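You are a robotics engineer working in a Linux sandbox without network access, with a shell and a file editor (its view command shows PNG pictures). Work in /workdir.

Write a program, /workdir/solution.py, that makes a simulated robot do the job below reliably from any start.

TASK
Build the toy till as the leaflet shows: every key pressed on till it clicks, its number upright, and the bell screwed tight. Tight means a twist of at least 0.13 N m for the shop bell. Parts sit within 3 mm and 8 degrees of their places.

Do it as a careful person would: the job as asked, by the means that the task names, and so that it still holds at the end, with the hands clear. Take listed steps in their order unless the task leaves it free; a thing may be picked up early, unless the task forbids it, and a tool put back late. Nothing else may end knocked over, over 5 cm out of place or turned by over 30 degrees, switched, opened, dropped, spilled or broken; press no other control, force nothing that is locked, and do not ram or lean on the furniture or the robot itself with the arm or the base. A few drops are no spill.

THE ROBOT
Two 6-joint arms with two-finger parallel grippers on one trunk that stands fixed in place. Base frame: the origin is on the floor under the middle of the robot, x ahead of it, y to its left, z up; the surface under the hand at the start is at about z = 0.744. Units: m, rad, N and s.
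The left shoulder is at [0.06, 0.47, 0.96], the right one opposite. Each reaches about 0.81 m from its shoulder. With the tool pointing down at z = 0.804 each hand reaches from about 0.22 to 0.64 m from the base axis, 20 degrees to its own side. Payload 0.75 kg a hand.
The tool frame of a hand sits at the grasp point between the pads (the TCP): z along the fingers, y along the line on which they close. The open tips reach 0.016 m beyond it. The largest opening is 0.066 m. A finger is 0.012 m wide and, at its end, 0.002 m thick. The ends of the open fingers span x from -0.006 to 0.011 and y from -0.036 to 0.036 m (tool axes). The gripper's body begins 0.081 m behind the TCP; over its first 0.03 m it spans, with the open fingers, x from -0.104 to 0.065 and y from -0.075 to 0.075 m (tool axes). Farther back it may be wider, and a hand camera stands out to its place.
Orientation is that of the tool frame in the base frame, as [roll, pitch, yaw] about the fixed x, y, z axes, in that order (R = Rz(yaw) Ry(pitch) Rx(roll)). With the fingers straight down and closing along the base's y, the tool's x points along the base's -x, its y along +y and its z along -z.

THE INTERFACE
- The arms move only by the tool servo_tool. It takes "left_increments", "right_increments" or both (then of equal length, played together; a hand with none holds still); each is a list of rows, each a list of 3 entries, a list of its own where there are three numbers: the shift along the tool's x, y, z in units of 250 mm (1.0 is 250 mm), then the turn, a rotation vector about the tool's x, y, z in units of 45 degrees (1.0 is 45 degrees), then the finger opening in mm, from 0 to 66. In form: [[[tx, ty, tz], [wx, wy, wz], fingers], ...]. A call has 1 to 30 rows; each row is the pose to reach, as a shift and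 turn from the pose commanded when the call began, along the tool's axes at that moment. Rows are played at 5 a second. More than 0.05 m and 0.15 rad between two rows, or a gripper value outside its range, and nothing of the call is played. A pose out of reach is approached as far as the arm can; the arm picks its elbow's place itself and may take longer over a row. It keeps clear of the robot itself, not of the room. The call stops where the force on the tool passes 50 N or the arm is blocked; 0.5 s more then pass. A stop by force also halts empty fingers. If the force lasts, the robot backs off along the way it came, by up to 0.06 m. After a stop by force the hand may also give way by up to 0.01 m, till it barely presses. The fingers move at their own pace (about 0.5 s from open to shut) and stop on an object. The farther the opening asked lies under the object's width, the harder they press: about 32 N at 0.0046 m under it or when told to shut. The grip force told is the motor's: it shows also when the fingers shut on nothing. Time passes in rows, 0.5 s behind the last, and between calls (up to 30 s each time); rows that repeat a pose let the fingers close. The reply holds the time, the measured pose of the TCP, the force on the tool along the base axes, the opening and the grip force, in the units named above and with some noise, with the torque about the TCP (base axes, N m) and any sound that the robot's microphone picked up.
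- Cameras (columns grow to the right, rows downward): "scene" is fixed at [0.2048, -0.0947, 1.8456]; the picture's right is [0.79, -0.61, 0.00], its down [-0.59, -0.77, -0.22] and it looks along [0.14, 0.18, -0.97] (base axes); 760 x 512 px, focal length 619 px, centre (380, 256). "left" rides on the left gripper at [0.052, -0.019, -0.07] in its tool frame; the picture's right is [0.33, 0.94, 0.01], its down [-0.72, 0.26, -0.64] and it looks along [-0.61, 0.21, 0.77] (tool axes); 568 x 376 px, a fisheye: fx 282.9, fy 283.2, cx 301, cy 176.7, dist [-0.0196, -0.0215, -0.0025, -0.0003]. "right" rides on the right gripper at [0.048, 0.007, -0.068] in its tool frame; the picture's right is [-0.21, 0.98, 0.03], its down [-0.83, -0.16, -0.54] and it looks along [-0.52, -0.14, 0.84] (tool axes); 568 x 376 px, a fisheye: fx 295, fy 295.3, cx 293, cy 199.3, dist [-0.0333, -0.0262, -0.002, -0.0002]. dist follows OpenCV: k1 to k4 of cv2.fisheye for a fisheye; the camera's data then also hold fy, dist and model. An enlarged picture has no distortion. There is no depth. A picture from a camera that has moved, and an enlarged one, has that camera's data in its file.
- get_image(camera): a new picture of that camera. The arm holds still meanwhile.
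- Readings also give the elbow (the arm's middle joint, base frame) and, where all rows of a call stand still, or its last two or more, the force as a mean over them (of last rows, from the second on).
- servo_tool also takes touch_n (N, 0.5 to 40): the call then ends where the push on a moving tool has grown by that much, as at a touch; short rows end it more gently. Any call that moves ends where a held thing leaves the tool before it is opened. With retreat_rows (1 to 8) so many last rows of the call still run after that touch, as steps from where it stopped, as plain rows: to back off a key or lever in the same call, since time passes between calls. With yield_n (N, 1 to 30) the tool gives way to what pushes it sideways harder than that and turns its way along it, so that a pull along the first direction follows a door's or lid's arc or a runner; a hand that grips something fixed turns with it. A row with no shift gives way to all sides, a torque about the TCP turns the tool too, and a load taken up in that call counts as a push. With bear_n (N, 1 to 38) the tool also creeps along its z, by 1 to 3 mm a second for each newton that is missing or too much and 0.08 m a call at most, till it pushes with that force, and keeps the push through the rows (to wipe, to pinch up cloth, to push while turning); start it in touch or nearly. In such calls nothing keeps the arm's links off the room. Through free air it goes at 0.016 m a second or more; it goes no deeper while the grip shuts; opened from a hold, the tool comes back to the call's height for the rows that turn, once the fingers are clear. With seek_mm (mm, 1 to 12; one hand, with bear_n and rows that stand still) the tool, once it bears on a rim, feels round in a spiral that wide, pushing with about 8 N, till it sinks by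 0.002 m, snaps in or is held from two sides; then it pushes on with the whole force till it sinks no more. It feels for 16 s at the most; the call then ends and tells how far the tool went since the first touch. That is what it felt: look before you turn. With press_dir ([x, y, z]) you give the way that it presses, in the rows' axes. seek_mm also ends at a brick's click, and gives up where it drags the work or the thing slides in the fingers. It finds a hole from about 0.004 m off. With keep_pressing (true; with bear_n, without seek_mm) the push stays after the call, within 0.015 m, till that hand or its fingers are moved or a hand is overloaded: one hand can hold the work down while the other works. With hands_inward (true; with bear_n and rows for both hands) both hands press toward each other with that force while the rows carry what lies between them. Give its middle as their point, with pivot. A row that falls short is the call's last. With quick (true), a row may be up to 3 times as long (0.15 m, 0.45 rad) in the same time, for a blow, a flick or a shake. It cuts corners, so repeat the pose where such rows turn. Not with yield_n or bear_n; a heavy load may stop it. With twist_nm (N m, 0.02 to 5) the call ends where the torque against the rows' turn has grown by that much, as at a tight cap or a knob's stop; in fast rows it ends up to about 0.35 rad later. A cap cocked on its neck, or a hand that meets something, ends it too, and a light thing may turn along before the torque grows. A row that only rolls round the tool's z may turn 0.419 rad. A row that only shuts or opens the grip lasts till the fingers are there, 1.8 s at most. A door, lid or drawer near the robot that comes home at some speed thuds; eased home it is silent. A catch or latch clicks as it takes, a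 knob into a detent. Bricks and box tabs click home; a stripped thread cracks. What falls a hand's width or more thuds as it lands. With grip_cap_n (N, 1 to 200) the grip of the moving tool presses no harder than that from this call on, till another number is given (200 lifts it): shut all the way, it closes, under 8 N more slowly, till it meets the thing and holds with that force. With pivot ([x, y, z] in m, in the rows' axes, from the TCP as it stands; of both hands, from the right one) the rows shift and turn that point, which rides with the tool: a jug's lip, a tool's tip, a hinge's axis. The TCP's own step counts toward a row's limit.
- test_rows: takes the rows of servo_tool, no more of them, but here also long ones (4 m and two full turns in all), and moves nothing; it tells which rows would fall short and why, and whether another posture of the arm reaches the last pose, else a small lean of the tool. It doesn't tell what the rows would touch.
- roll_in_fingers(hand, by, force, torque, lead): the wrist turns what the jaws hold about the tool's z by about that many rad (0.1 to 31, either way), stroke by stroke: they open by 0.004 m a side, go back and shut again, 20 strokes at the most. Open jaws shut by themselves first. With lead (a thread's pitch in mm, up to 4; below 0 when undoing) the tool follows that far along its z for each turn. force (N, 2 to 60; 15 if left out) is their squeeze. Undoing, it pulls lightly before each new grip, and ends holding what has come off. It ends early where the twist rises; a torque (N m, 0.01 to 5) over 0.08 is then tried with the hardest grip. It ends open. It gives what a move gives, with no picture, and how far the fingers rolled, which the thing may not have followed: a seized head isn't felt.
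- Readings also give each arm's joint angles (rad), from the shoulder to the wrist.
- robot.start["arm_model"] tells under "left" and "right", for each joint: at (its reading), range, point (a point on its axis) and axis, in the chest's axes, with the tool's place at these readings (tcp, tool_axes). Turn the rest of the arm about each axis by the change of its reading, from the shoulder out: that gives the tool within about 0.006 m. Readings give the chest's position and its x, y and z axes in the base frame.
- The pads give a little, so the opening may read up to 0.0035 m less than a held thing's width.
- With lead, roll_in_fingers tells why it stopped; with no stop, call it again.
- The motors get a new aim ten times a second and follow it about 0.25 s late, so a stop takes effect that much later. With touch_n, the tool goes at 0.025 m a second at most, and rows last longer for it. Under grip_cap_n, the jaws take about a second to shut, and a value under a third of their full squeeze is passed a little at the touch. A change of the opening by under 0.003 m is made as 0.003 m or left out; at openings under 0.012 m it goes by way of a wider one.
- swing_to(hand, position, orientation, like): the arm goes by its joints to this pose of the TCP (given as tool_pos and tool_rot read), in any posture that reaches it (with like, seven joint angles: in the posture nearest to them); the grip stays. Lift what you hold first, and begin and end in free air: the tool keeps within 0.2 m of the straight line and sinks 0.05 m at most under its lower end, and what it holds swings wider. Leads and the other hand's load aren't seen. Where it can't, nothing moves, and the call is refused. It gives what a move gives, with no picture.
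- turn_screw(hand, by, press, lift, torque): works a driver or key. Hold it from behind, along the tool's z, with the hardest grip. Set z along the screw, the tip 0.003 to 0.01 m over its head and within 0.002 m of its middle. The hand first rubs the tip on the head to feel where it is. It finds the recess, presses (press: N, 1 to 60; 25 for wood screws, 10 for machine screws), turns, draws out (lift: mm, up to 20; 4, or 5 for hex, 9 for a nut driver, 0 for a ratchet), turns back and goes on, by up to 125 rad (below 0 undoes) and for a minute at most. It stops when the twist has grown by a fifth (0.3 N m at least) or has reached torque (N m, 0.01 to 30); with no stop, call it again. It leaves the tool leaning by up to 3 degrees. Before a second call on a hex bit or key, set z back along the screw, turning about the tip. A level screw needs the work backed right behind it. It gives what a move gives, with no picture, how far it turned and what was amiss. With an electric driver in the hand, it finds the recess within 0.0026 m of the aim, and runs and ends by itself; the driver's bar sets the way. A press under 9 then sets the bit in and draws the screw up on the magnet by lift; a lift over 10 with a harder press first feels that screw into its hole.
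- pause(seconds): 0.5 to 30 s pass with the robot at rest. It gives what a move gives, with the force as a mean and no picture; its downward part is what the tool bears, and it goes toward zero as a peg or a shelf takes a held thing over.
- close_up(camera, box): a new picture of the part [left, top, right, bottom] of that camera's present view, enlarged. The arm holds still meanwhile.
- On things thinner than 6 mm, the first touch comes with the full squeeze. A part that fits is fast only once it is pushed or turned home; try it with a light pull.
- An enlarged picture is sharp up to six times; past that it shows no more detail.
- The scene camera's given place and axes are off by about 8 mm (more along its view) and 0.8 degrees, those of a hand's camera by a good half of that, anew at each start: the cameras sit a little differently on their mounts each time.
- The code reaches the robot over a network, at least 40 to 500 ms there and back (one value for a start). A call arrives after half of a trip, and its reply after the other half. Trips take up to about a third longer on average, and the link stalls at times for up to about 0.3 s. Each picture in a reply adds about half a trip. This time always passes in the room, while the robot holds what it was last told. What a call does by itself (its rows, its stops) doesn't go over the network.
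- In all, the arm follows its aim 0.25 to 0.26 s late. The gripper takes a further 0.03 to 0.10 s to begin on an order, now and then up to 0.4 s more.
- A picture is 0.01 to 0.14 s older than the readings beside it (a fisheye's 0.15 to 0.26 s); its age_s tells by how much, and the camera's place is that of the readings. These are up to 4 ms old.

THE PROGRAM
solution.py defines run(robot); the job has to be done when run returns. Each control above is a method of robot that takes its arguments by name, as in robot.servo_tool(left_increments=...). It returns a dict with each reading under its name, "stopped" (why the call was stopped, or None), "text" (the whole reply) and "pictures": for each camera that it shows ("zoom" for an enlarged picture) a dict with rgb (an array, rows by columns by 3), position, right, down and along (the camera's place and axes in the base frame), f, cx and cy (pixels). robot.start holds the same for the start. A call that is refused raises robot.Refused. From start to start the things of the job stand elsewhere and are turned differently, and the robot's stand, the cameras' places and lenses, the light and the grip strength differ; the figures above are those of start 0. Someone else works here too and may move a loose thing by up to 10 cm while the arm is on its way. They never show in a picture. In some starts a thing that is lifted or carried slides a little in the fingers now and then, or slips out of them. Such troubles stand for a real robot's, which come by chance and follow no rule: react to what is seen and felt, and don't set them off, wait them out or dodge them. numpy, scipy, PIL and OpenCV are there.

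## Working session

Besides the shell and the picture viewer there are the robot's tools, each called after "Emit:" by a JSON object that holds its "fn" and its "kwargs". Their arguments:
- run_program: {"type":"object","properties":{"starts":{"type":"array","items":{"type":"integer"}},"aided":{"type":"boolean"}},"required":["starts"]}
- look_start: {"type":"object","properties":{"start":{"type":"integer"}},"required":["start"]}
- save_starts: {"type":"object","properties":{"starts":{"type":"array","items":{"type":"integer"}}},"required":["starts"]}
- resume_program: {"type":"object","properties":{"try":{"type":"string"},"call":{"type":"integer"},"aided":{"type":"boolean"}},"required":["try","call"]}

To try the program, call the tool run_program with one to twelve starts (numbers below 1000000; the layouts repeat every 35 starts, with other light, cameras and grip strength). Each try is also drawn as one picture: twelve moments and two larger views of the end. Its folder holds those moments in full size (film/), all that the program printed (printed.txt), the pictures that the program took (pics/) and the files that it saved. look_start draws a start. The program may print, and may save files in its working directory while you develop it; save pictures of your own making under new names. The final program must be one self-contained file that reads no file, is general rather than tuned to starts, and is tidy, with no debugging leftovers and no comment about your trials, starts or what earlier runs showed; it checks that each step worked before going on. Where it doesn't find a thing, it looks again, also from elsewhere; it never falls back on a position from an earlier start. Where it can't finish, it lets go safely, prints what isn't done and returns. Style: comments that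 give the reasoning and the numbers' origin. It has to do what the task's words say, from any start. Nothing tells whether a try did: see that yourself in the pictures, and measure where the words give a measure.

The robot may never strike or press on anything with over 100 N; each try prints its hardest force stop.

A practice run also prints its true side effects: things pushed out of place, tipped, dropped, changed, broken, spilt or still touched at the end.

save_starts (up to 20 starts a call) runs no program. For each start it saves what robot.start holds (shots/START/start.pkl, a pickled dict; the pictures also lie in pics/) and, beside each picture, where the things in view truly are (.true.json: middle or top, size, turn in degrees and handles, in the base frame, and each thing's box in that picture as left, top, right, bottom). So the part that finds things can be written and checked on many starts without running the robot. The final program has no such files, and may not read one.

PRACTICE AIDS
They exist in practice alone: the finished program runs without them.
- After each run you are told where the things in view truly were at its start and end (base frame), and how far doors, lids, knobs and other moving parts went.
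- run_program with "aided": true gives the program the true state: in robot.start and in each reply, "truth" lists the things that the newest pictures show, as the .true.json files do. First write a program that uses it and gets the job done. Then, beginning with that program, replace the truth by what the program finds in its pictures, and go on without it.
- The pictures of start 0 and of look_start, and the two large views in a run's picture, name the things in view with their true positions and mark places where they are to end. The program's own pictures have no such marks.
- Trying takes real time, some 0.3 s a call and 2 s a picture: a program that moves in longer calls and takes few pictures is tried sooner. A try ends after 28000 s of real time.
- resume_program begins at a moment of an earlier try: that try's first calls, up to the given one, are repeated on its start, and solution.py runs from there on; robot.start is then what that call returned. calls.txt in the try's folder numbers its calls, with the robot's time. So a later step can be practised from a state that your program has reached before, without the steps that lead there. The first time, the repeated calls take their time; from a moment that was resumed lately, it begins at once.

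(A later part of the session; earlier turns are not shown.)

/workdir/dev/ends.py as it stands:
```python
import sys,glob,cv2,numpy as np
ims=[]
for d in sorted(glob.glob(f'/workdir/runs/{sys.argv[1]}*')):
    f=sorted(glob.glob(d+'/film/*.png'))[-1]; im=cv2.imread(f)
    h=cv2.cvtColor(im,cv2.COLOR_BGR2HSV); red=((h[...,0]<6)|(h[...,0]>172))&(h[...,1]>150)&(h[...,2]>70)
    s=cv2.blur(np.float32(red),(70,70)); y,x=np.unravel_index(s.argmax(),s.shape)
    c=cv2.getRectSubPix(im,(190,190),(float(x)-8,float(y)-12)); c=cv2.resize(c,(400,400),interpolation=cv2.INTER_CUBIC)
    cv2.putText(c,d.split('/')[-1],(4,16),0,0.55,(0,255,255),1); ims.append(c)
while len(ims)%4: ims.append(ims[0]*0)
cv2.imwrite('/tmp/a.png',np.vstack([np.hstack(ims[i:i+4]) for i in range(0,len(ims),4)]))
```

Emit:
{"fn": "run_program", "kwargs": {"starts": [294,364,357,371,380,393,411,425]}}

```text
start 294: the program ran to its end; ended at 1544 s after 994 calls; force stops 0; side effects: none; picture: runs/061_start294/film.png
truly, at the start (base frame, m): till body middle [0.554, -0.013, 0.779], turned -83.0 degrees; cash insert middle [0.523, 0.238, 0.757], turned 171.0 degrees; display post middle [0.457, -0.386, 0.773], turned -26.0 degrees; price display middle [0.327, -0.317, 0.76], turned -118.0 degrees; paper roll middle [0.391, -0.076, 0.756], turned -48.0 degrees; gold play coin middle [0.387, -0.221, 0.761], turned 90.0 degrees; silver play coin middle [0.392, -0.314, 0.759], turned 93.0 degrees; brown play coin middle [0.39, -0.268, 0.757], turned 93.0 degrees; number five key middle [0.248, 0.411, 0.748], turned -16.0 degrees; number seven key middle [0.352, 0.032, 0.748], turned -22.0 degrees; number two key middle [0.366, 0.339, 0.748], turned -4.0 degrees; number nine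 key middle [0.29, 0.232, 0.748], turned -76.0 degrees; number one key middle [0.421, 0.028, 0.748], turned -35.0 degrees; number zero key middle [0.536, 0.124, 0.748], turned 61.0 degrees; number eight key middle [0.268, 0.112, 0.748], turned -140.0 degrees; number three key middle [0.459, 0.447, 0.748], turned 145.0 degrees
truly, at the end (base frame, m): till body middle [0.373, -0.037, 0.779], turned -167.0 degrees; cash insert middle [0.366, -0.003, 0.763], turned -167.0 degrees; display post middle [0.433, -0.084, 0.823], turned 14.0 degrees; price display middle [0.433, -0.084, 0.863], turned -166.0 degrees; paper roll middle [0.311, -0.105, 0.809], turned -167.0 degrees; gold play coin middle [0.297, -0.051, 0.807], turned -168.0 degrees; silver play coin middle [0.29, -0.023, 0.805], turned -167.0 degrees; brown play coin middle [0.282, 0.006, 0.802], turned -167.0 degrees; number five key middle [0.414, -0.005, 0.797], turned -167.0 degrees; number seven key middle [0.457, -0.032, 0.797], turned -167.0 degrees; number two key middle [0.406, 0.029, 0.797], turned -167.0 degrees; number nine key middle [0.388, -0.048, 0.797], turned -167.0 degrees; number one key middle [0.441, 0.037, 0.797], turned -167.0 degrees; number zero key middle [0.335, 0.012, 0.797], turned -167.0 degrees; number eight key middle [0.423, -0.04, 0.797], turned -167.0 degrees; number three key middle [0.372, 0.021, 0.797], turned -166.0 degrees
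bell: tightened with 0.26 N m
The till is built.
real 1204 s, cpu 84 s, 444 MB

start 364: the program ran to its end; ended at 1412 s after 978 calls; force stops 0; side effects: none; picture: runs/061_start364/film.png
truly, at the start (base frame, m): till body middle [0.554, -0.013, 0.779], turned -83.0 degrees; cash insert middle [0.523, 0.238, 0.757], turned 171.0 degrees; display post middle [0.457, -0.386, 0.773], turned -26.0 degrees; price display middle [0.327, -0.317, 0.76], turned -118.0 degrees; paper roll middle [0.391, -0.076, 0.756], turned -48.0 degrees; gold play coin middle [0.387, -0.221, 0.761], turned 90.0 degrees; silver play coin middle [0.392, -0.314, 0.759], turned 93.0 degrees; brown play coin middle [0.39, -0.268, 0.757], turned 93.0 degrees; number five key middle [0.248, 0.411, 0.748], turned -16.0 degrees; number seven key middle [0.352, 0.032, 0.748], turned -22.0 degrees; number two key middle [0.366, 0.339, 0.748], turned -4.0 degrees; number nine key middle [0.29, 0.232, 0.748], turned -76.0 degrees; number one key middle [0.421, 0.028, 0.748], turned -35.0 degrees; number zero key middle [0.536, 0.124, 0.748], turned 61.0 degrees; number eight key middle [0.268, 0.112, 0.748], turned -140.0 degrees; number three key middle [0.459, 0.447, 0.748], turned 145.0 degrees
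truly, at the end (base frame, m): till body middle [0.37, -0.024, 0.779], turned -166.0 degrees; cash insert middle [0.362, 0.011, 0.763], turned -166.0 degrees; display post middle [0.429, -0.07, 0.823], turned 14.0 degrees; price display middle [0.429, -0.07, 0.863], turned -166.0 degrees; paper roll middle [0.308, -0.091, 0.809], turned -166.0 degrees; gold play coin middle [0.292, -0.039, 0.807], turned -167.0 degrees; silver play coin middle [0.286, -0.01, 0.805], turned -166.0 degrees; brown play coin middle [0.279, 0.019, 0.803], turned 14.0 degrees; number five key middle [0.41, 0.008, 0.797], turned -166.0 degrees; number seven key middle [0.453, -0.018, 0.797], turned -166.0 degrees; number two key middle [0.402, 0.043, 0.797], turned -166.0 degrees; number nine key middle [0.384, -0.034, 0.797], turned -167.0 degrees; number one key middle [0.437, 0.051, 0.797], turned -166.0 degrees; number zero key middle [0.331, 0.026, 0.797], turned -166.0 degrees; number eight key middle [0.419, -0.026, 0.797], turned -167.0 degrees; number three key middle [0.368, 0.034, 0.797], turned -166.0 degrees
bell: tightened with 0.23 N m
The till is built.
real 1154 s, cpu 79 s, 441 MB

start 357: the program ran to its end; ended at 1243 s after 917 calls; force stops 0; side effects: none; picture: runs/061_start357/film.png
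truly, at the start (base frame, m): till body middle [0.498, 0.041, 0.778], turned 178.0 degrees; cash insert middle [0.578, 0.44, 0.755], turned -87.0 degrees; display post middle [0.432, -0.214, 0.772], turned -69.0 degrees; price display middle [0.585, -0.302, 0.758], turned 103.0 degrees; paper roll middle [0.483, -0.267, 0.753], turned 7.0 degrees; gold play coin middle [0.292, -0.255, 0.759], turned -113.0 degrees; silver play coin middle [0.332, -0.162, 0.757], turned 70.0 degrees; brown play coin middle [0.312, -0.21, 0.754], turned 67.0 degrees; number five key middle [0.63, 0.179, 0.744], turned 75.0 degrees; number seven key middle [0.427, 0.371, 0.744], turned 149.0 degrees; number two key middle [0.315, 0.417, 0.744], turned -77.0 degrees; number nine key middle [0.346, 0.189, 0.744], turned -68.0 degrees; number one key middle [0.298, 0.145, 0.744], turned 126.0 degrees; number zero key middle [0.321, 0.365, 0.744], turned -115.0 degrees; number eight key middle [0.342, 0.293, 0.744], turned 17.0 degrees; number three key middle [0.426, 0.496, 0.744], turned -35.0 degrees
truly, at the end (base frame, m): till body middle [0.378, 0.003, 0.778], turned -166.0 degrees; cash insert middle [0.369, 0.04, 0.761], turned -166.0 degrees; display post middle [0.444, -0.047, 0.827], turned -75.0 degrees; price display middle [0.444, -0.046, 0.87], turned -165.0 degrees; paper roll middle [0.31, -0.072, 0.812], turned 15.0 degrees; gold play coin middle [0.292, -0.015, 0.808], turned 14.0 degrees; silver play coin middle [0.284, 0.017, 0.806], turned -166.0 degrees; brown play coin middle [0.277, 0.048, 0.804], turned -166.0 degrees; number five key middle [0.422, 0.039, 0.799], turned -165.0 degrees; number seven key middle [0.469, 0.011, 0.799], turned -166.0 degrees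; number two key middle [0.412, 0.077, 0.799], turned -166.0 degrees; number nine key middle [0.394, -0.008, 0.799], turned -166.0 degrees; number one key middle [0.45, 0.087, 0.799], turned -166.0 degrees; number zero key middle [0.335, 0.057, 0.799], turned -166.0 degrees; number eight key middle [0.432, 0.001, 0.799], turned -165.0 degrees; number three key middle [0.375, 0.067, 0.799], turned -165.0 degrees
bell: tightened with 0.22 N m
The till is built.
real 1053 s, cpu 76 s, 482 MB

start 371: the program ran to its end; ended at 1588 s after 1026 calls; force stops 0; side effects: none; picture: runs/061_start371/film.png
truly, at the start (base frame, m): till body middle [0.57, 0.018, 0.773], turned 84.0 degrees; cash insert middle [0.591, 0.424, 0.749], turned 112.0 degrees; display post middle [0.414, -0.369, 0.767], turned 59.0 degrees; price display middle [0.589, -0.311, 0.753], turned 151.0 degrees; paper roll middle [0.345, 0.065, 0.748], turned 79.0 degrees; gold play coin middle [0.395, -0.158, 0.754], turned 99.0 degrees; silver play coin middle [0.412, -0.258, 0.751], turned 99.0 degrees; brown play coin middle [0.404, -0.209, 0.749], turned 99.0 degrees; number five key middle [0.327, 0.228, 0.739], turned 92.0 degrees; number seven key middle [0.439, 0.218, 0.739], turned -109.0 degrees; number two key middle [0.647, 0.184, 0.739], turned -35.0 degrees; number nine key middle [0.33, 0.134, 0.739], turned 104.0 degrees; number one key middle [0.403, 0.054, 0.739], turned 20.0 degrees; number zero key middle [0.415, 0.348, 0.739], turned 91.0 degrees; number eight key middle [0.673, 0.28, 0.739], turned -144.0 degrees; number three key middle [0.477, 0.201, 0.739], turned 154.0 degrees
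truly, at the end (base frame, m): till body middle [0.421, -0.026, 0.773], turned -180.0 degrees; cash insert middle [0.421, 0.012, 0.756], turned -180.0 degrees; display post middle [0.473, -0.091, 0.822], turned 0.0 degrees; price display middle [0.473, -0.09, 0.865], turned -179.0 degrees; paper roll middle [0.336, -0.083, 0.807], turned -179.0 degrees; gold play coin middle [0.333, -0.023, 0.804], turned -180.0 degrees; silver play coin middle [0.333, 0.01, 0.801], turned -180.0 degrees; brown play coin middle [0.334, 0.042, 0.799], turned 179.0 degrees; number five key middle [0.472, -0.002, 0.793], turned -180.0 degrees; number seven key middle [0.511, -0.041, 0.793], turned -179.0 degrees; number two key middle [0.472, 0.037, 0.793], turned -179.0 degrees; number nine key middle [0.434, -0.041, 0.793], turned -180.0 degrees; number one key middle [0.511, 0.037, 0.793], turned -180.0 degrees; number zero key middle [0.392, 0.036, 0.793], turned -180.0 degrees; number eight key middle [0.473, -0.041, 0.793], turned -180.0 degrees; number three key middle [0.433, 0.037, 0.793], turned 180.0 degrees
bell: tightened with 0.22 N m
The till is built.
real 1226 s, cpu 87 s, 457 MB

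start 380: the program ran to its end; ended at 1430 s after 962 calls; force stops 0; side effects: none; picture: runs/061_start380/film.png
truly, at the start (base frame, m): till body middle [0.424, -0.052, 0.786], turned -118.0 degrees; cash insert middle [0.471, 0.27, 0.765], turned -90.0 degrees; display post middle [0.453, -0.401, 0.78], turned 70.0 degrees; price display middle [0.439, -0.496, 0.768], turned -51.0 degrees; paper roll middle [0.276, -0.023, 0.764], turned 148.0 degrees; gold play coin middle [0.273, -0.342, 0.769], turned -100.0 degrees; silver play coin middle [0.288, -0.253, 0.767], turned -100.0 degrees; brown play coin middle [0.28, -0.299, 0.765], turned 80.0 degrees; number five key middle [0.266, 0.171, 0.756], turned 126.0 degrees; number seven key middle [0.346, 0.13, 0.756], turned 87.0 degrees; number two key middle [0.232, 0.147, 0.756], turned 28.0 degrees; number nine key middle [0.347, 0.24, 0.756], turned 109.0 degrees; number one key middle [0.627, 0.339, 0.756], turned 64.0 degrees; number zero key middle [0.41, 0.375, 0.756], turned 23.0 degrees; number eight key middle [0.675, 0.16, 0.756], turned 142.0 degrees; number three key middle [0.274, 0.112, 0.756], turned -68.0 degrees
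truly, at the end (base frame, m): till body middle [0.355, -0.012, 0.786], turned 179.0 degrees; cash insert middle [0.357, 0.021, 0.771], turned 179.0 degrees; display post middle [0.4, -0.071, 0.829], turned 89.0 degrees; price display middle [0.4, -0.071, 0.867], turned 179.0 degrees; paper roll middle [0.28, -0.06, 0.816], turned 179.0 degrees; gold play coin middle [0.28, -0.008, 0.813], turned 0.0 degrees; silver play coin middle [0.279, 0.022, 0.811], turned -1.0 degrees; brown play coin middle [0.281, 0.051, 0.809], turned 178.0 degrees; number five key middle [0.402, 0.008, 0.804], turned 179.0 degrees; number seven key middle [0.436, -0.027, 0.804], turned 179.0 degrees; number two key middle [0.403, 0.042, 0.804], turned 179.0 degrees; number nine key middle [0.367, -0.026, 0.804], turned 179.0 degrees; number one key middle [0.437, 0.042, 0.804], turned 179.0 degrees; number zero key middle [0.332, 0.044, 0.804], turned 179.0 degrees; number eight key middle [0.401, -0.027, 0.804], turned 179.0 degrees; number three key middle [0.368, 0.043, 0.804], turned 179.0 degrees
bell: tightened with 0.26 N m
The till is built.
real 1162 s, cpu 77 s, 464 MB

start 393: the program ran to its end; ended at 1691 s after 1128 calls; force stops 0; side effects: none; picture: runs/061_start393/film.png
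truly, at the start (base frame, m): till body middle [0.598, -0.095, 0.783], turned -69.0 degrees; cash insert middle [0.577, 0.301, 0.76], turned -165.0 degrees; display post middle [0.38, -0.157, 0.777], turned 24.0 degrees; price display middle [0.328, -0.277, 0.763], turned 108.0 degrees; paper roll middle [0.612, -0.407, 0.758], turned 0.0 degrees; gold play coin middle [0.42, -0.418, 0.764], turned -76.0 degrees; silver play coin middle [0.395, -0.32, 0.762], turned -76.0 degrees; brown play coin middle [0.408, -0.37, 0.76], turned 104.0 degrees; number five key middle [0.308, 0.069, 0.75], turned 85.0 degrees; number seven key middle [0.466, 0.205, 0.75], turned -82.0 degrees; number two key middle [0.428, 0.007, 0.75], turned -4.0 degrees; number nine key middle [0.322, 0.167, 0.75], turned -89.0 degrees; number one key middle [0.394, 0.069, 0.75], turned 62.0 degrees; number zero key middle [0.46, 0.313, 0.75], turned 95.0 degrees; number eight key middle [0.478, 0.099, 0.75], turned -157.0 degrees; number three key middle [0.437, -0.074, 0.75], turned 16.0 degrees
truly, at the end (base frame, m): till body middle [0.409, -0.021, 0.783], turned -151.0 degrees; cash insert middle [0.391, 0.012, 0.766], turned -151.0 degrees; display post middle [0.485, -0.053, 0.832], turned -61.0 degrees; price display middle [0.485, -0.053, 0.875], turned -151.0 degrees; paper roll middle [0.364, -0.11, 0.817], turned 29.0 degrees; gold play coin middle [0.333, -0.059, 0.813], turned 29.0 degrees; silver play coin middle [0.317, -0.031, 0.811], turned -151.0 degrees; brown play coin middle [0.301, -0.003, 0.809], turned 29.0 degrees; number five key middle [0.443, 0.024, 0.803], turned -151.0 degrees; number seven key middle [0.495, 0.009, 0.803], turned -151.0 degrees; number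 two key middle [0.424, 0.058, 0.803], turned -151.0 degrees; number nine key middle [0.428, -0.028, 0.803], turned -151.0 degrees; number one key middle [0.458, 0.077, 0.803], turned -151.0 degrees; number zero key middle [0.354, 0.019, 0.803], turned -151.0 degrees; number eight key middle [0.461, -0.009, 0.803], turned -151.0 degrees; number three key middle [0.39, 0.039, 0.803], turned -151.0 degrees
bell: tightened with 0.20 N m
The till is built.
real 1276 s, cpu 96 s, 382 MB

start 411: the program ran to its end; ended at 1376 s after 998 calls; force stops 0; side effects: none; picture: runs/061_start411/film.png
truly, at the start (base frame, m): till body middle [0.548, -0.081, 0.769], turned -103.0 degrees; cash insert middle [0.601, 0.227, 0.748], turned -10.0 degrees; display post middle [0.5, -0.471, 0.764], turned -6.0 degrees; price display middle [0.604, -0.412, 0.751], turned -91.0 degrees; paper roll middle [0.408, -0.167, 0.747], turned 42.0 degrees; gold play coin middle [0.414, -0.284, 0.752], turned 99.0 degrees; silver play coin middle [0.428, -0.375, 0.75], turned -78.0 degrees; brown play coin middle [0.421, -0.33, 0.748], turned 99.0 degrees; number five key middle [0.469, 0.47, 0.738], turned 45.0 degrees; number seven key middle [0.496, 0.125, 0.738], turned 74.0 degrees; number two key middle [0.474, 0.271, 0.738], turned -157.0 degrees; number nine key middle [0.295, 0.417, 0.738], turned -93.0 degrees; number one key middle [0.349, 0.031, 0.738], turned 59.0 degrees; number zero key middle [0.426, -0.034, 0.738], turned -17.0 degrees; number eight key middle [0.314, -0.076, 0.738], turned 162.0 degrees; number three key middle [0.462, 0.157, 0.738], turned 114.0 degrees
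truly, at the end (base frame, m): till body middle [0.409, -0.015, 0.769], turned -168.0 degrees; cash insert middle [0.403, 0.019, 0.754], turned -168.0 degrees; display post middle [0.468, -0.063, 0.814], turned 12.0 degrees; price display middle [0.468, -0.063, 0.853], turned -168.0 degrees; paper roll middle [0.346, -0.081, 0.8], turned 12.0 degrees; gold play coin middle [0.33, -0.028, 0.797], turned -169.0 degrees; silver play coin middle [0.325, 0.001, 0.795], turned 12.0 degrees; brown play coin middle [0.319, 0.03, 0.793], turned -168.0 degrees; number five key middle [0.451, 0.016, 0.788], turned -168.0 degrees; number seven key middle [0.493, -0.012, 0.788], turned -168.0 degrees; number two key middle [0.444, 0.05, 0.788], turned -168.0 degrees; number nine key middle [0.424, -0.026, 0.788], turned -168.0 degrees; number one key middle [0.478, 0.058, 0.788], turned -168.0 degrees; number zero key middle [0.373, 0.035, 0.788], turned -168.0 degrees; number eight key middle [0.458, -0.019, 0.788], turned -168.0 degrees; number three key middle [0.409, 0.043, 0.788], turned -168.0 degrees
bell: tightened with 0.25 N m
The till is built.
real 1136 s, cpu 87 s, 483 MB

start 425: the program ran to its end; ended at 1382 s after 1009 calls; force stops 0; side effects: none; picture: runs/061_start425/film.png
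truly, at the start (base frame, m): till body middle [0.562, 0.036, 0.785], turned -48.0 degrees; cash insert middle [0.567, 0.351, 0.764], turned -80.0 degrees; display post middle [0.576, -0.25, 0.779], turned -151.0 degrees; price display middle [0.442, -0.053, 0.767], turned 107.0 degrees; paper roll middle [0.723, -0.319, 0.763], turned -23.0 degrees; gold play coin middle [0.352, -0.28, 0.768], turned 100.0 degrees; silver play coin middle [0.336, -0.192, 0.766], turned 100.0 degrees; brown play coin middle [0.344, -0.237, 0.764], turned 100.0 degrees; number five key middle [0.331, 0.083, 0.755], turned 76.0 degrees; number seven key middle [0.315, 0.469, 0.755], turned -173.0 degrees; number two key middle [0.37, -0.072, 0.755], turned -180.0 degrees; number nine key middle [0.31, 0.05, 0.755], turned 118.0 degrees; number one key middle [0.312, 0.308, 0.755], turned -173.0 degrees; number zero key middle [0.374, 0.177, 0.755], turned -171.0 degrees; number eight key middle [0.458, 0.33, 0.755], turned 70.0 degrees; number three key middle [0.544, 0.216, 0.755], turned 61.0 degrees
truly, at the end (base frame, m): till body middle [0.398, 0.023, 0.785], turned -167.0 degrees; cash insert middle [0.391, 0.056, 0.77], turned -167.0 degrees; display post middle [0.456, -0.022, 0.828], turned -166.0 degrees; price display middle [0.456, -0.022, 0.866], turned -166.0 degrees; paper roll middle [0.338, -0.042, 0.814], turned 13.0 degrees; gold play coin middle [0.322, 0.009, 0.811], turned -167.0 degrees; silver play coin middle [0.316, 0.037, 0.81], turned -167.0 degrees; brown play coin middle [0.31, 0.065, 0.808], turned -167.0 degrees; number five key middle [0.438, 0.054, 0.803], turned -167.0 degrees; number seven key middle [0.479, 0.028, 0.803], turned -167.0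 degrees; number two key middle [0.43, 0.087, 0.803], turned -167.0 degrees; number nine key middle [0.412, 0.013, 0.803], turned -167.0 degrees; number one key middle [0.463, 0.095, 0.803], turned -167.0 degrees; number zero key middle [0.361, 0.071, 0.803], turned -167.0 degrees; number eight key middle [0.446, 0.02, 0.803], turned -167.0 degrees; number three key middle [0.397, 0.079, 0.803], turned -167.0 degrees
bell: tightened with 0.23 N m
The till is built.
real 1145 s, cpu 86 s, 463 MB
```

```bash
cd /workdir && cat dev/n.sh; for s in 294 364 357 371 380 393 411 425; do echo == $s; grep -h -E "feed|see_held drawer" runs/061_start$s/notes* 2>/dev/null | grep feed | cut -c1-120; done; python3 dev/ends.py 061_
```

```text
#!/bin/bash
# dev/n.sh RUN [lo hi] : with a range all notes, else a digest
for f in /workdir/runs/${1/_/_start}*/notes.txt; do
[ -n "$2" ] && [[ $f != */${1/_/_start}/* ]] && continue
if [ -n "$2" ]; then awk -v a=$2 -v b=$3 '{n=substr($1,2)+0; if(n>=a&&n<=b)print}' $f | grep -v -e judge -e CHECKP | cut -c1-200 | sed 's/ [0-9]*s / /; s/-0 /0 /g'
else echo "== $(basename $(dirname $f))"; python3 /workdir/dev/digest.py $f; fi; done
== 294
#371 540s feed <3.1 -76.6 1.2 y4.9 t1.3>
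#374 543s feed <-0.2 -57.0 1.8 y5.2 t0.4>
#378 549s feed <-1.3 -46.4 -0.9 y4.5 t0.3>
#382 556s feed <0.7 -38.1 -0.5 y-0.2 t0.3>
#385 559s feed <0.2 -15.4 -0.6 y0.5 t0.0>
#388 562s feed <-0.8 1.2 -0.8 y-0.1 t0.3>
== 364
#375 496s feed <1.8 -71.8 3.1 y4.8 t0.1>
#378 499s feed <1.2 -60.3 2.6 y4.8 t0.1>
#382 505s feed <1.4 -46.7 -0.3 y4.7 t0.2>
#386 511s feed <0.9 -39.0 0.0 y-0.3 t0.2>
#389 514s feed <0.1 -15.8 -0.3 y-0.4 t0.3>
#392 517s feed <0.6 -0.2 0.3 y-0.4 t0.3>
== 357
#298 338s feed <2.0 -80.2 2.4 y5.2 t2.2>
#301 341s feed <2.0 -64.8 2.2 y5.1 t0.7>
#305 347s feed <0.4 -50.3 0.2 y5.3 t0.2>
#309 352s feed <2.4 -43.7 0.8 y0.8 t0.3>
#312 355s feed <-0.3 -21.1 -0.1 y0.2 t0.3>
#315 358s feed <-0.5 0.1 0.7 y0.0 t0.1>
== 371
#402 581s feed <-1.2 -80.5 2.4 y5.2 t0.5>
#405 584s feed <2.6 -65.5 1.6 y5.1 t0.3>
#409 591s feed <1.1 -52.6 -0.9 y5.0 t0.5>
#413 597s feed <1.8 -46.2 -0.3 y0.6 t0.4>
#416 600s feed <0.3 -22.2 -0.5 y0.6 t0.3>
#419 603s feed <-0.2 -2.3 -1.1 y0.2 t0.2>
== 380
#317 421s feed <1.1 -72.6 2.0 y4.8 t0.5>
#320 424s feed <0.6 -57.5 1.9 y5.0 t0.1>
#324 430s feed <-1.1 -45.4 -0.4 y5.3 t0.4>
#328 436s feed <1.3 -36.1 0.3 y0.2 t0.4>
#331 440s feed <-0.6 -15.5 0.2 y0.1 t0.4>
#334 443s feed <-0.6 0.6 -0.3 y0.2 t0.2>
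== 393
#490 671s feed <1.3 -79.2 0.0 y4.9 t0.1>
#493 674s feed <0.6 -64.0 1.6 y4.8 t0.2>
#497 680s feed <0.5 -51.1 -0.6 y4.7 t0.3>
#501 686s feed <1.8 -43.0 -0.4 y0.7 t0.2>
#504 689s feed <0.1 -20.5 -0.4 y0.1 t0.1>
#507 693s feed <-0.7 -0.4 -0.3 y-0.1 t0.2>
== 411
#379 461s feed <-1.2 -76.0 0.3 y4.8 t0.5>
#382 463s feed <0.7 -59.8 1.8 y4.8 t0.3>
#386 470s feed <-0.7 -45.5 -0.8 y5.0 t0.8>
#390 476s feed <1.1 -38.8 0.1 y-0.0 t0.4>
#393 479s feed <-0.6 -16.4 -0.1 y0.1 t0.2>
#396 481s feed <-0.6 -0.5 -0.3 y0.1 t0.2>
== 425
#394 491s feed <2.3 -72.1 5.4 y4.5 t0.3>
#397 494s feed <0.5 -57.7 3.4 y5.2 t0.1>
#401 500s feed <-0.5 -44.1 0.0 y5.2 t0.6>
#405 506s feed <1.8 -37.8 0.6 y0.5 t0.4>
#408 509s feed <-0.1 -14.8 -0.1 y0.3 t0.3>
#411 511s feed <-0.3 -0.7 0.8 y0.3 t0.2>
```

View /tmp/a.png

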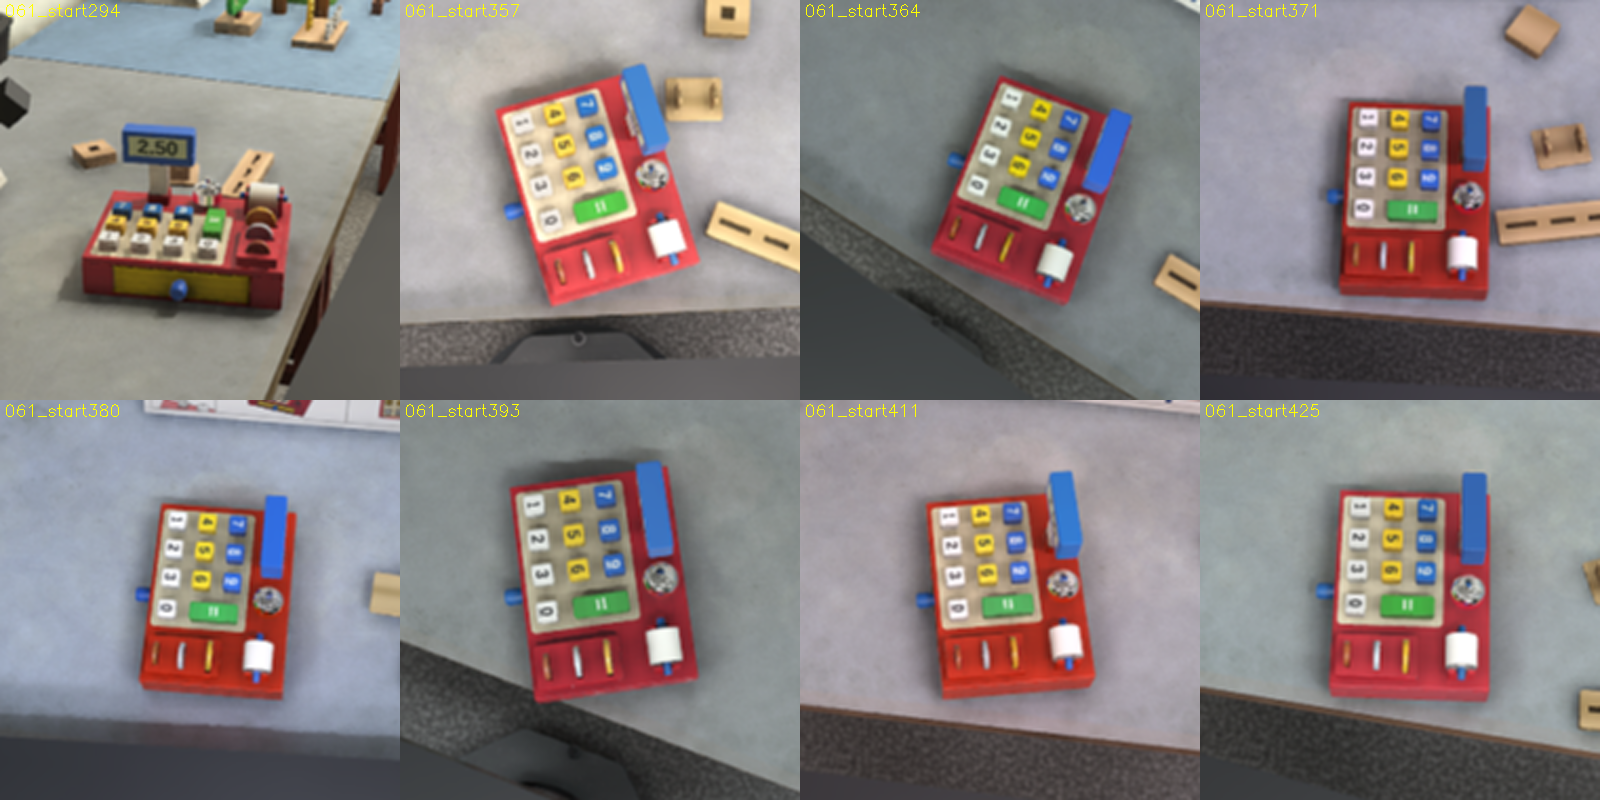

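```bash
cd /workdir && python3 dev/final.py && cp solution.py old/final_062.py && cat src/a_head.py src/h_plan.py
```

```text
2452 lines; longest 146
"""Builds the toy till as its leaflet shows.

The leaflet's order: drawer, bell, keys 7 8 9, 4 5 6, 1 2 3 0, total key, coins, paper roll, post, display.

The seats have about 1 mm of play, while the arms' readings are off by millimetres and degrees. Hence:
- Both arms and their hand cameras are first calibrated on the till, which also gives the table's height and the kit's size.
- Things are found by fitting their shapes' outlines to enlarged pictures. A key's number tells which it is and which way it lies.
- The till is carried to free table where both hands reach its seats upright; parts that lie there are set aside first.
- A held part and the till are measured with the same camera just before they meet, so that camera's errors cancel.
- Each step is checked, by the click, the twist or the camera. After a trouble the hands are emptied, what is near them
  is looked for anew, and the step is done again.

Units are m, rad and N, unless a comment or the factor MM or DEG says otherwise. A pose is a 4 x 4 matrix.
"""
import itertools

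import cv2
import numpy as np
from scipy.spatial import ConvexHull
from scipy.spatial.transform import Rotation

cv2.setNumThreads(1)
MM, DEG = 1e-3, np.pi / 180
HANDS = ("left", "right")


class Trouble(Exception):
    """A step did not work; the text says what was seen."""


# ---------------------------------------------------------------- geometry

def pose(p=(0, 0, 0), R=np.eye(3)):
    T = np.eye(4)
    T[:3, :3], T[:3, 3] = R, p
    return T


def inv(T):
    return pose(-T[:3, :3].T @ T[:3, 3], T[:3, :3].T)


def apply(T, points):
    return np.asarray(points) @ T[:3, :3].T + T[:3, 3]


def turn(vector):
    return cv2.Rodrigues(np.asarray(vector, float))[0]


def turn_of(R):
    return Rotation.from_matrix(R[:3, :3]).as_rotvec()


def Rx(a):
    return turn([a, 0, 0])


def Ry(a):
    return turn([0, a, 0])


def Rz(a):
    return turn([0, 0, a])


def yaw_of(T):
    return np.arctan2(T[1, 0] - T[0, 1], T[0, 0] + T[1, 1])


def wrap(angle, period=2 * np.pi):
    return (angle + period / 2) % period - period / 2


def norm(v):
    return np.linalg.norm(v, axis=-1)


def unit(v):
    return np.asarray(v) / norm(v)[..., None]


def shifted(T, by):
    return pose(T[:3, 3] + by, T[:3, :3])


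def raised(T, dz):
    return shifted(T, [0, 0, dz])


def levelled(T, z):
    """T stood upright at the height z."""
    return pose([*T[:2, 3], z], Rz(yaw_of(T)))


def overlap(a, b):
    """Do two sets of points cover any of the same ground?"""
    return cv2.intersectConvexConvex(*(cv2.convexHull(np.float32(p[:, :2] / MM)) for p in (a, b)))[0] > 0


def nudge(T, step):
    """T moved by a shift and a turn (six numbers) in its own axes."""
    return T @ pose(step[:3], turn(step[3:]))


def step_to(A, B):
    """The six numbers that nudge A onto B."""
    D = inv(A) @ B
    return np.r_[D[:3, 3], turn_of(D)]


# ---------------------------------------------------------------- planning grasps and places

LEEWAY = 5 * MM                                      # between each open finger and the part
REGRASP = 2.5                                        # the cost of setting a part down and taking it anew
DRAWN = 64 * MM                                      # the drawer stands out this far when the hand lets go of it
RUN_UP = 78 * MM                                     # and so much farther, a little askew, when the hand begins to feed it in
THREAD = 5 * MM                                      # the bell stands this high before it is screwed
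STRAY, STRAY_TURN = 0.022, 9 * DEG                   # the drawer may push the till this far off its site; from farther it is brought back
STOPOVERS = [(0.27, 0)] + [(x, side * y) for side in (1, -1) for x, y in ((0.27, 0.13), (0.38, 0.16), (0.36, 0.32), (0.42, 0.5))]


def askew(tools):
    """Each tool pose turned and leant about its fingertips; the closing fingers then bring the part into line."""
    tips = tools[:, :3, 3] + tools[:, :3, :3] @ FINGERTIP
    for yaw, lean in itertools.product((0, -20 * DEG, 20 * DEG), np.array([0, -3, 3, -12, 12, -22, 22]) * DEG):
        leant = tools.copy()
        leant[:, :3, :3] = Rz(yaw) @ Rotation.from_rotvec(np.cross(Z, tools[:, :3, 1]) * lean).as_matrix() @ tools[:, :3, :3]
        leant[:, :3, 3] = tips - leant[:, :3, :3] @ FINGERTIP + Z * abs(lean) * 0.015
        yield leant, 15 * yaw ** 2 + 25 * lean ** 2


class Planner(Cell):
    """Chooses hands, grasps and places by their costs. Hands always come and go straight up and down."""

    def __init__(self, robot):
        super().__init__(robot)
        self.site, self.route = None, []             # where the till is built, and its poses on the way there

    def obstacles(self, part, price=np.inf):
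        """Maps of heights, each with what it costs to dip into it: known things, the clutter, the towers, and their nearness."""
        known = self.heights([part] + self.pieces * (part is self.till))         # no piece is left in the till's way
        clutter = self.clutter.copy()
        if part.pose is not None:                    # right beside a part, the views can't tell how high things are
            stamp(clutter, part.pose[:3, 3] + circle(part.radius + 0.02, 0), self.table)
        return [(cv2.dilate(known, disc(2 * MM)), price), (cv2.dilate(known, disc(6 * MM)), 0.4), (clutter, 4.0),
                (self.towers, 4.0), (cv2.dilate(self.towers, disc(0.016)), 1.0)]

    @staticmethod
    def crowding(arm, tools, openings, obstacles):
        """The cost of what the hand would touch, or nearly, at each of these poses."""
        cost = np.zeros(len(tools))
        for opening in np.unique(openings):
            some, hull = openings == opening, arm.hull(min(opening, OPEN))
            clouds = np.float32(hull @ tools[some, :3, :3].transpose(0, 2, 1) + tools[some, None, :3, 3])
            low, cells = clouds[..., 2] - np.interp(hull[:, 2], [-0.03, 0.01], [4 * MM, -MM]), cells_of(clouds)
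            cost[some] = sum(np.where(np.any(low < heights[cells], 1), price, 0) for heights, price in obstacles)
        return cost

    def holds(self, arm, part, poses, obstacles, seating=False, grasps=None, loosely=False):
        """The cost of each grasp, and the tool's pose for it, with the part at each of these poses (all the same way up)."""
        spare = -MM if grasps else MM if loosely else 6 * MM            # a plan leaves room for the part to sit a little otherwise
        grasps, widths = grasps or (part.grasps, part.widths)
        local = (part.twins[:, None] @ grasps).reshape(-1, 4, 4)
        up = poses[0, 2, :3] @ local[:, :3, :3]
        tilt = np.arccos(np.clip(-up[:, 2], -1, 1))
        # The bell is turned by the wrist, so there the tool must be upright. Elsewhere a tilt only makes aiming harder.
        usable = np.flatnonzero((tilt < (3 if seating and part.name == "bell" else 55) * DEG) & (np.abs(up[:, 1]) < 0.3))
        if seating and part.name == "drawer":        # the camera must face the till without leaning on it, and see it between wide fingers
            usable = usable[(local[usable, 1, 0] < -0.5) & (local[usable, 1, 2] > -0.3) & (widths[usable % len(grasps)] == widths.max())]
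        if part.name in SLOTS and (seating or part.pose is None or abs(part.pose[2, 1]) < 0.5):      # only a flat coin goes by its rim
            usable = usable[widths[usable % len(grasps)] == widths.min()]
        which = usable % len(grasps)
        bias = (tilt[usable] / ((24 if seating else 45) * DEG)) ** 2 + 20 * up[usable, 1] ** 2
        if seating:                                  # the camera sees more of the till when it looks inward
            on_till = part.place @ local[usable]
            bias += 0.4 + 3 * np.sum(on_till[:, :2, 0] * on_till[:, :2, 3], 1)
        plain = (poses[:, None] @ local[usable]).reshape(-1, 4, 4)
        slot = (np.arange(len(poses))[:, None] * len(grasps) + which).ravel()
        openings = np.tile(widths[which], len(poses)) + LEEWAY * (1 if seating else 4 if loosely else 2)
        best, best_tools = np.full(len(poses) * len(grasps), np.inf), np.zeros((len(poses) * len(grasps), 4, 4))
        for tools, extra in askew(plain) if loosely and len(plain) else [(plain, 0)]:
            cost = arm.strain(tools, spare) * (1 + seating) + np.tile(bias, len(poses)) + extra
            ok = np.flatnonzero(np.isfinite(cost))
            cost[ok] += self.crowding(arm, tools[ok], openings[ok], obstacles)
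            cost += sum(2.0 * (tools[:, :3, 0] @ T[:3, 0] > 0.85) * (norm((tools - T)[:, :2, 3]) < 0.05) for T in part.tried)
            if arm.part is part:                     # a hand that is nearly there had better not turn to a twin pose
                cost += (norm((tools - arm.tool)[:, :3, 3]) < 0.06) * (1 - tools[:, :3, 0] @ arm.tool[:3, 0])
            better = np.flatnonzero(cost < best[slot])
            better = better[np.argsort(-cost[better])]
            best[slot[better]], best_tools[slot[better]] = cost[better], tools[better]
        return best.reshape(len(poses), -1), best_tools.reshape(len(poses), -1, 4, 4)

    def stations(self, part):
        """A part's first and last pose, in the till's frame, as the hand seats it. The drawer and the bell have a way to go from there."""
        ways = {"drawer": [-Y * (DRAWN + RUN_UP), -Y * DRAWN], "bell": [Z * THREAD]}.get(part.name, [0])
        return np.array([shifted(part.place, way * self.scale) for way in ways])

    def seat_of(self, part):
        return self.till.pose @ self.stations(part)[-1]

    def footprint(self, site, margin=0.0, part=None):
        """The corners of the table that a part must leave to the till; till the drawer is in, with room for that and a finger in front."""
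        drawer = self.parts["drawer"]
        front = -100 if drawer.on or part is drawer else -225
        return apply(site, ring(220 * self.scale + 2 * margin / MM, (82 - front) * self.scale + 2 * margin / MM, 0, 0,
                                0, (82 + front) / 2 * self.scale) * MM)

    def swept(self):
        """Points round the ground that the till passes over on the way to its site, with 1 cm to spare."""
        return np.vstack([apply(T, self.till.points * 1.1) for T in self.route])

    def room_for(self, part):
        """The map of how far it is to the nearest thing, to the table's edge, and to the ground that the till needs."""
        free = stamp(np.uint8(self.floor & (self.heights([part]) < self.table + MM)), self.swept(), 0)
        return cv2.distanceTransform(stamp(free, self.footprint(self.route[-1], 0, part), 0), cv2.DIST_L2, 5) * CELL

    def lying(self, part, R, anywhere=False):
        """Poses on free table, in many yaws, of the part turned by R: where it is, and on the roomiest spot near each handy point.

        These leave 14 mm for a finger all round. With anywhere, spots all over the table are added, and the arm's own 4 mm of error will do.
        """
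        room, edges, poses = self.room_for(part), edge_points(part.solids[:4]), []
        places = CORNER + np.argwhere(room[::3, ::3] > 0.55 * part.radius) * 3 * CELL
        places = places if part.pose is None else np.vstack([part.pose[:2, 3], places])
        remoteness = [0.3 * norm(places - near) for near in STOPOVERS]
        remoteness += [norm(places - near) for near in np.mgrid[0.26:0.7:0.08, -0.56:0.6:0.08].reshape(2, -1).T if anywhere]
        for turned in (Rz(yaw * DEG) @ R for yaw in range(0, 360, 15 if anywhere else 30)):
            spare = room[cells_of(places[:, None] + edges @ turned[:2].T)].min(1)
            merit = np.where(spare > (4 if anywhere else 14) * MM, np.minimum(spare, 0.045), -1)
            best = np.unique([*np.argmax(merit - remoteness, 1)] + [0] * (part.pose is not None))
            poses += [pose([*places[k], self.table - (part.points @ R[2]).min()], turned) for k in best if merit[k] > 0]
        return np.array(poses)

    def stopovers(self, part, obstacles, anywhere):
        """Poses on free table, upright and, for a part that isn't, on its sides too; and each arm's holds on them."""
        ways = [] if part.name in SLOTS else [np.eye(3)]
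        if abs(part.pose[2, 1]) > 0.5 if part.name in SLOTS else part.pose[2, 2] < 0.9:
            ways += [(rest @ S)[:3, :3] for rest, _ in part.rests[1:] for S in part.lookalikes]
        ways = [ways[k] for k in np.unique(np.round([R[2] for R in ways], 3) + 0.0, axis=0, return_index=True)[1]]
        groups = [poses[k:k + 120] for poses in (self.lying(part, R, anywhere) for R in ways) for k in range(0, len(poses), 120)]
        costs = [np.vstack([np.zeros((0, len(part.grasps)))] + [self.holds(arm, part, poses, obstacles)[0] for poses in groups])
                 for arm in self.arms.values()]
        return [T for poses in groups for T in poses], np.array(costs)

    def picks(self, part, obstacles):
        """For each arm and grasp, the cost of taking the part from where it lies and the tool's pose; and whether these are askew."""
        for loosely in (False, True):
            costs, tools = zip(*[self.holds(arm, part, part.pose[None], obstacles, loosely=loosely) for arm in self.arms.values()])
            if np.isfinite(costs).any():
                break
        return np.vstack(costs), np.vstack(tools), loosely

    def movable(self, part):
        """Whether a part can be got out of the way. A coin is better left in its rack."""
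        return part.pose is not None and part.name not in SLOTS and np.isfinite(self.picks(part, self.obstacles(part))[0]).any()

    def shielded(self, part, sites):
        """For each site, whether the till there (9 cm high with its parts, and with 1 cm to spare) bars every good grasp of a part."""
        costs, tools, _ = self.picks(part, [(self.towers, 4.0)])
        barred, half = np.ones(len(sites), bool), self.till.points[:, :2].max(0) + 0.01
        for k, grasp in np.argwhere(costs < costs.min() + 2):
            hull = apply(tools[k, grasp], self.arms[HANDS[k]].hull(part.widths[grasp] + 2 * LEEWAY))
            low = (hull[hull[:, 2] < self.table + 0.09, :2] - sites[barred, None, :2, 3]) @ sites[barred, :2, :2]
            barred[barred] = np.all(np.abs(low) < half, 2).any(1)
        return barred

    def plan(self, part, park=False):
        """The first leg of the part's cheapest way to its seat: arm, grip's width, tool's pose, and the stopover if any."""
        arms, obstacles = list(self.arms.values()), self.obstacles(part)
        seats = (self.site if park else self.till.pose) @ self.stations(part)
        onward = np.array([self.holds(arm, part, seats, [] if park else obstacles, True)[0].max(0) for arm in arms])
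        (pick, tools, loosely), stopover = self.picks(part, obstacles), None
        rest = direct = onward + 4 * REGRASP * loosely               # taken askew, it may stay so; on a stopover it rights itself
        if park:
            rest = direct = np.full_like(onward, np.inf)
            onward = onward.clip(0, 20)
        for anywhere, gain in ((False, REGRASP), (True, 6 * REGRASP)):           # the long search only where much is to be gained
            if np.min(pick + rest) > pick.min() + onward.min() + gain:
                poses, costs = self.stopovers(part, obstacles, anywhere)
                ahead = onward
                for _ in range((1 if park else 4) * bool(poses)):    # each round allows one more stopover on the way
                    via = costs + np.min(costs + ahead[:, None], (0, 2))[:, None] + REGRASP
                    ahead, rest = np.minimum(ahead, via.min(1)), np.minimum(direct, via.min(1))
                    k, grasp = np.unravel_index(np.argmin(pick + rest), pick.shape)
                    stopover = poses[via[k, :, grasp].argmin()] if rest[k, grasp] < direct[k, grasp] else None
        total = pick + rest
        k, grasp = np.unravel_index(total.argmin(), pick.shape)
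        note("plan", part.name, arms[k].hand, pick[k, grasp], total.min(), tools[k, grasp], stopover)
        if np.isinf(total.min()):
            raise Trouble(f"no hand can take the {part} from where it lies")
        return arms[k], part.widths[grasp], tools[k, grasp], stopover

    def stranded(self, part):
        """Whether a part can be taken up, yet not be brought to its seat."""
        try:
            self.plan(part)
        except Trouble:
            return self.movable(part)
        return False

    def one_handed(self, part, sites, farther=0.0):
        """For each site, the cost of one hand's taking a part all the way to its seat, were that so much farther from the shoulder."""
        costs = []
        for arm, pick in zip(self.arms.values(), self.picks(part, [])[0].min(1)):
            seats = sites @ self.stations(part)[0]
            seats[:, :2, 3] += farther * unit(seats[:, :2, 3] - arm.chain.shoulder[:2])
            costs.append(pick + self.holds(arm, part, seats, [], part.name == "drawer")[0].min(1))
        return np.min(costs, 0)

    def sites(self):
        """Places for building the till, best first: on free table, and with every seat in reach of an upright hand."""
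        poses = np.array([pose([x, y, self.table], Rz(yaw)) for x in np.arange(0.30, 0.53, 0.02)
                          for y in np.arange(-0.2, 0.21, 0.02) for yaw in np.arange(24) * 15 * DEG])
        shoulders = np.array([arm.chain.shoulder[:2] for arm in self.arms.values()])[:, None]
        low, high = (f(self.footprint(np.eye(4), 0.012), 0) for f in (np.min, np.max))
        ground = np.array(list(itertools.product(*np.linspace(low[:2], high[:2], 20).T, [0], [1])))
        cells = cells_of(ground @ poses.transpose(0, 2, 1))
        # The till itself must stand on the table; the drawer in front of it had better be over the table too.
        blocked = np.maximum(self.heights([self.till, *self.pieces]), self.clutter) > self.table + MM
        cost = np.sum(2.0 * blocked[cells] + ~self.floor[cells] * np.where(ground[:, 1] > -0.09, 1, 0.05), 1)
        for part in self.pieces:
            hand_at = part.place[:, 3] - [0, 0.17 * (part.name == "drawer"), 0, 0]
            # An upright tool reaches 0.59 m from the shoulder, a tilted one 0.7 m.
            costs = (np.maximum(norm((poses @ hand_at)[:, :2] - shoulders) - 0.54, 0) / 0.07) ** 2
            costs += (np.maximum(0.27 - (poses @ hand_at)[:, 0], 0) / 0.03) ** 2              # near the robot's own plate
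            if part.name in ("bell", "drawer"):
                costs *= 30 if part.name == "bell" else 3
            if part.pose is not None:
                away = norm(part.pose[:2, 3] - shoulders)
                costs += (away > max(0.66, away.min())) * (30 if part.name in SLOTS else 2 * REGRASP)
                at = np.einsum("nji,nj->ni", poses[:, :2, :2], part.pose[:2, 3] - poses[:, :2, 3])
                in_the_way = norm(at - at.clip(low[:2], high[:2])) < part.radius
                cost += in_the_way * (100 if not self.movable(part) else 0.8 if part.name in STEMS else 1.6)
            cost += costs.min(0)
        cost += 0.3 * np.abs(wrap(np.arctan2(poses[:, 1, 0], poses[:, 0, 0]) - yaw_of(self.till.pose)))
        best = np.argsort(cost)[:600]
        poses, cost = poses[best], cost[best]
        for name in ("drawer", *SLOTS):              # there is nowhere to stand these for the other hand
            cost += self.one_handed(self.parts[name], poses).clip(0, 30)
        for name, yaw in itertools.product(SLOTS, (-STRAY_TURN, STRAY_TURN)):
            cost += 5 * np.isinf(self.one_handed(self.parts[name], poses @ pose(R=Rz(yaw)), STRAY))
        for part in self.loose:
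            if not self.movable(part):
                cost += 10 * self.shielded(part, poses)
        note("site", poses[cost.argmin()], cost.min())
        best = np.argsort(cost)[:150]
        return poses[best], cost[best]
```

```bash
cd /workdir && grep -n -i -E "start [0-9]|trial|earlier run|runs? show|debug|TODO|open\(|imwrite|pickle|truth" solution.py; grep -n "print(" solution.py
```

```text
1594:    def footprint(self, site, margin=0.0, part=None):
1608:        return cv2.distanceTransform(stamp(free, self.footprint(self.route[-1], 0, part), 0), cv2.DIST_L2, 5) * CELL
1707:        low, high = (f(self.footprint(np.eye(4), 0.012), 0) for f in (np.min, np.max))
1958:        return overlap(self.footprint(self.site, 0.01, part), points) or overlap(self.swept(), points) and self.movable(part)
1970:                if overlap(self.footprint(self.site, 0.1), apply(part.pose, part.points)):
2373:                return print(f"bell: tightened with {twist:.2f} N m")
2415:                print(trouble)
2440:                print(trouble)
2447:        print("The till is built.")
2449:        print(f"Stopped: {trouble}. Not done:", ", ".join(str(part) for part in builder.pieces if not part.done) or "all of it")
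```

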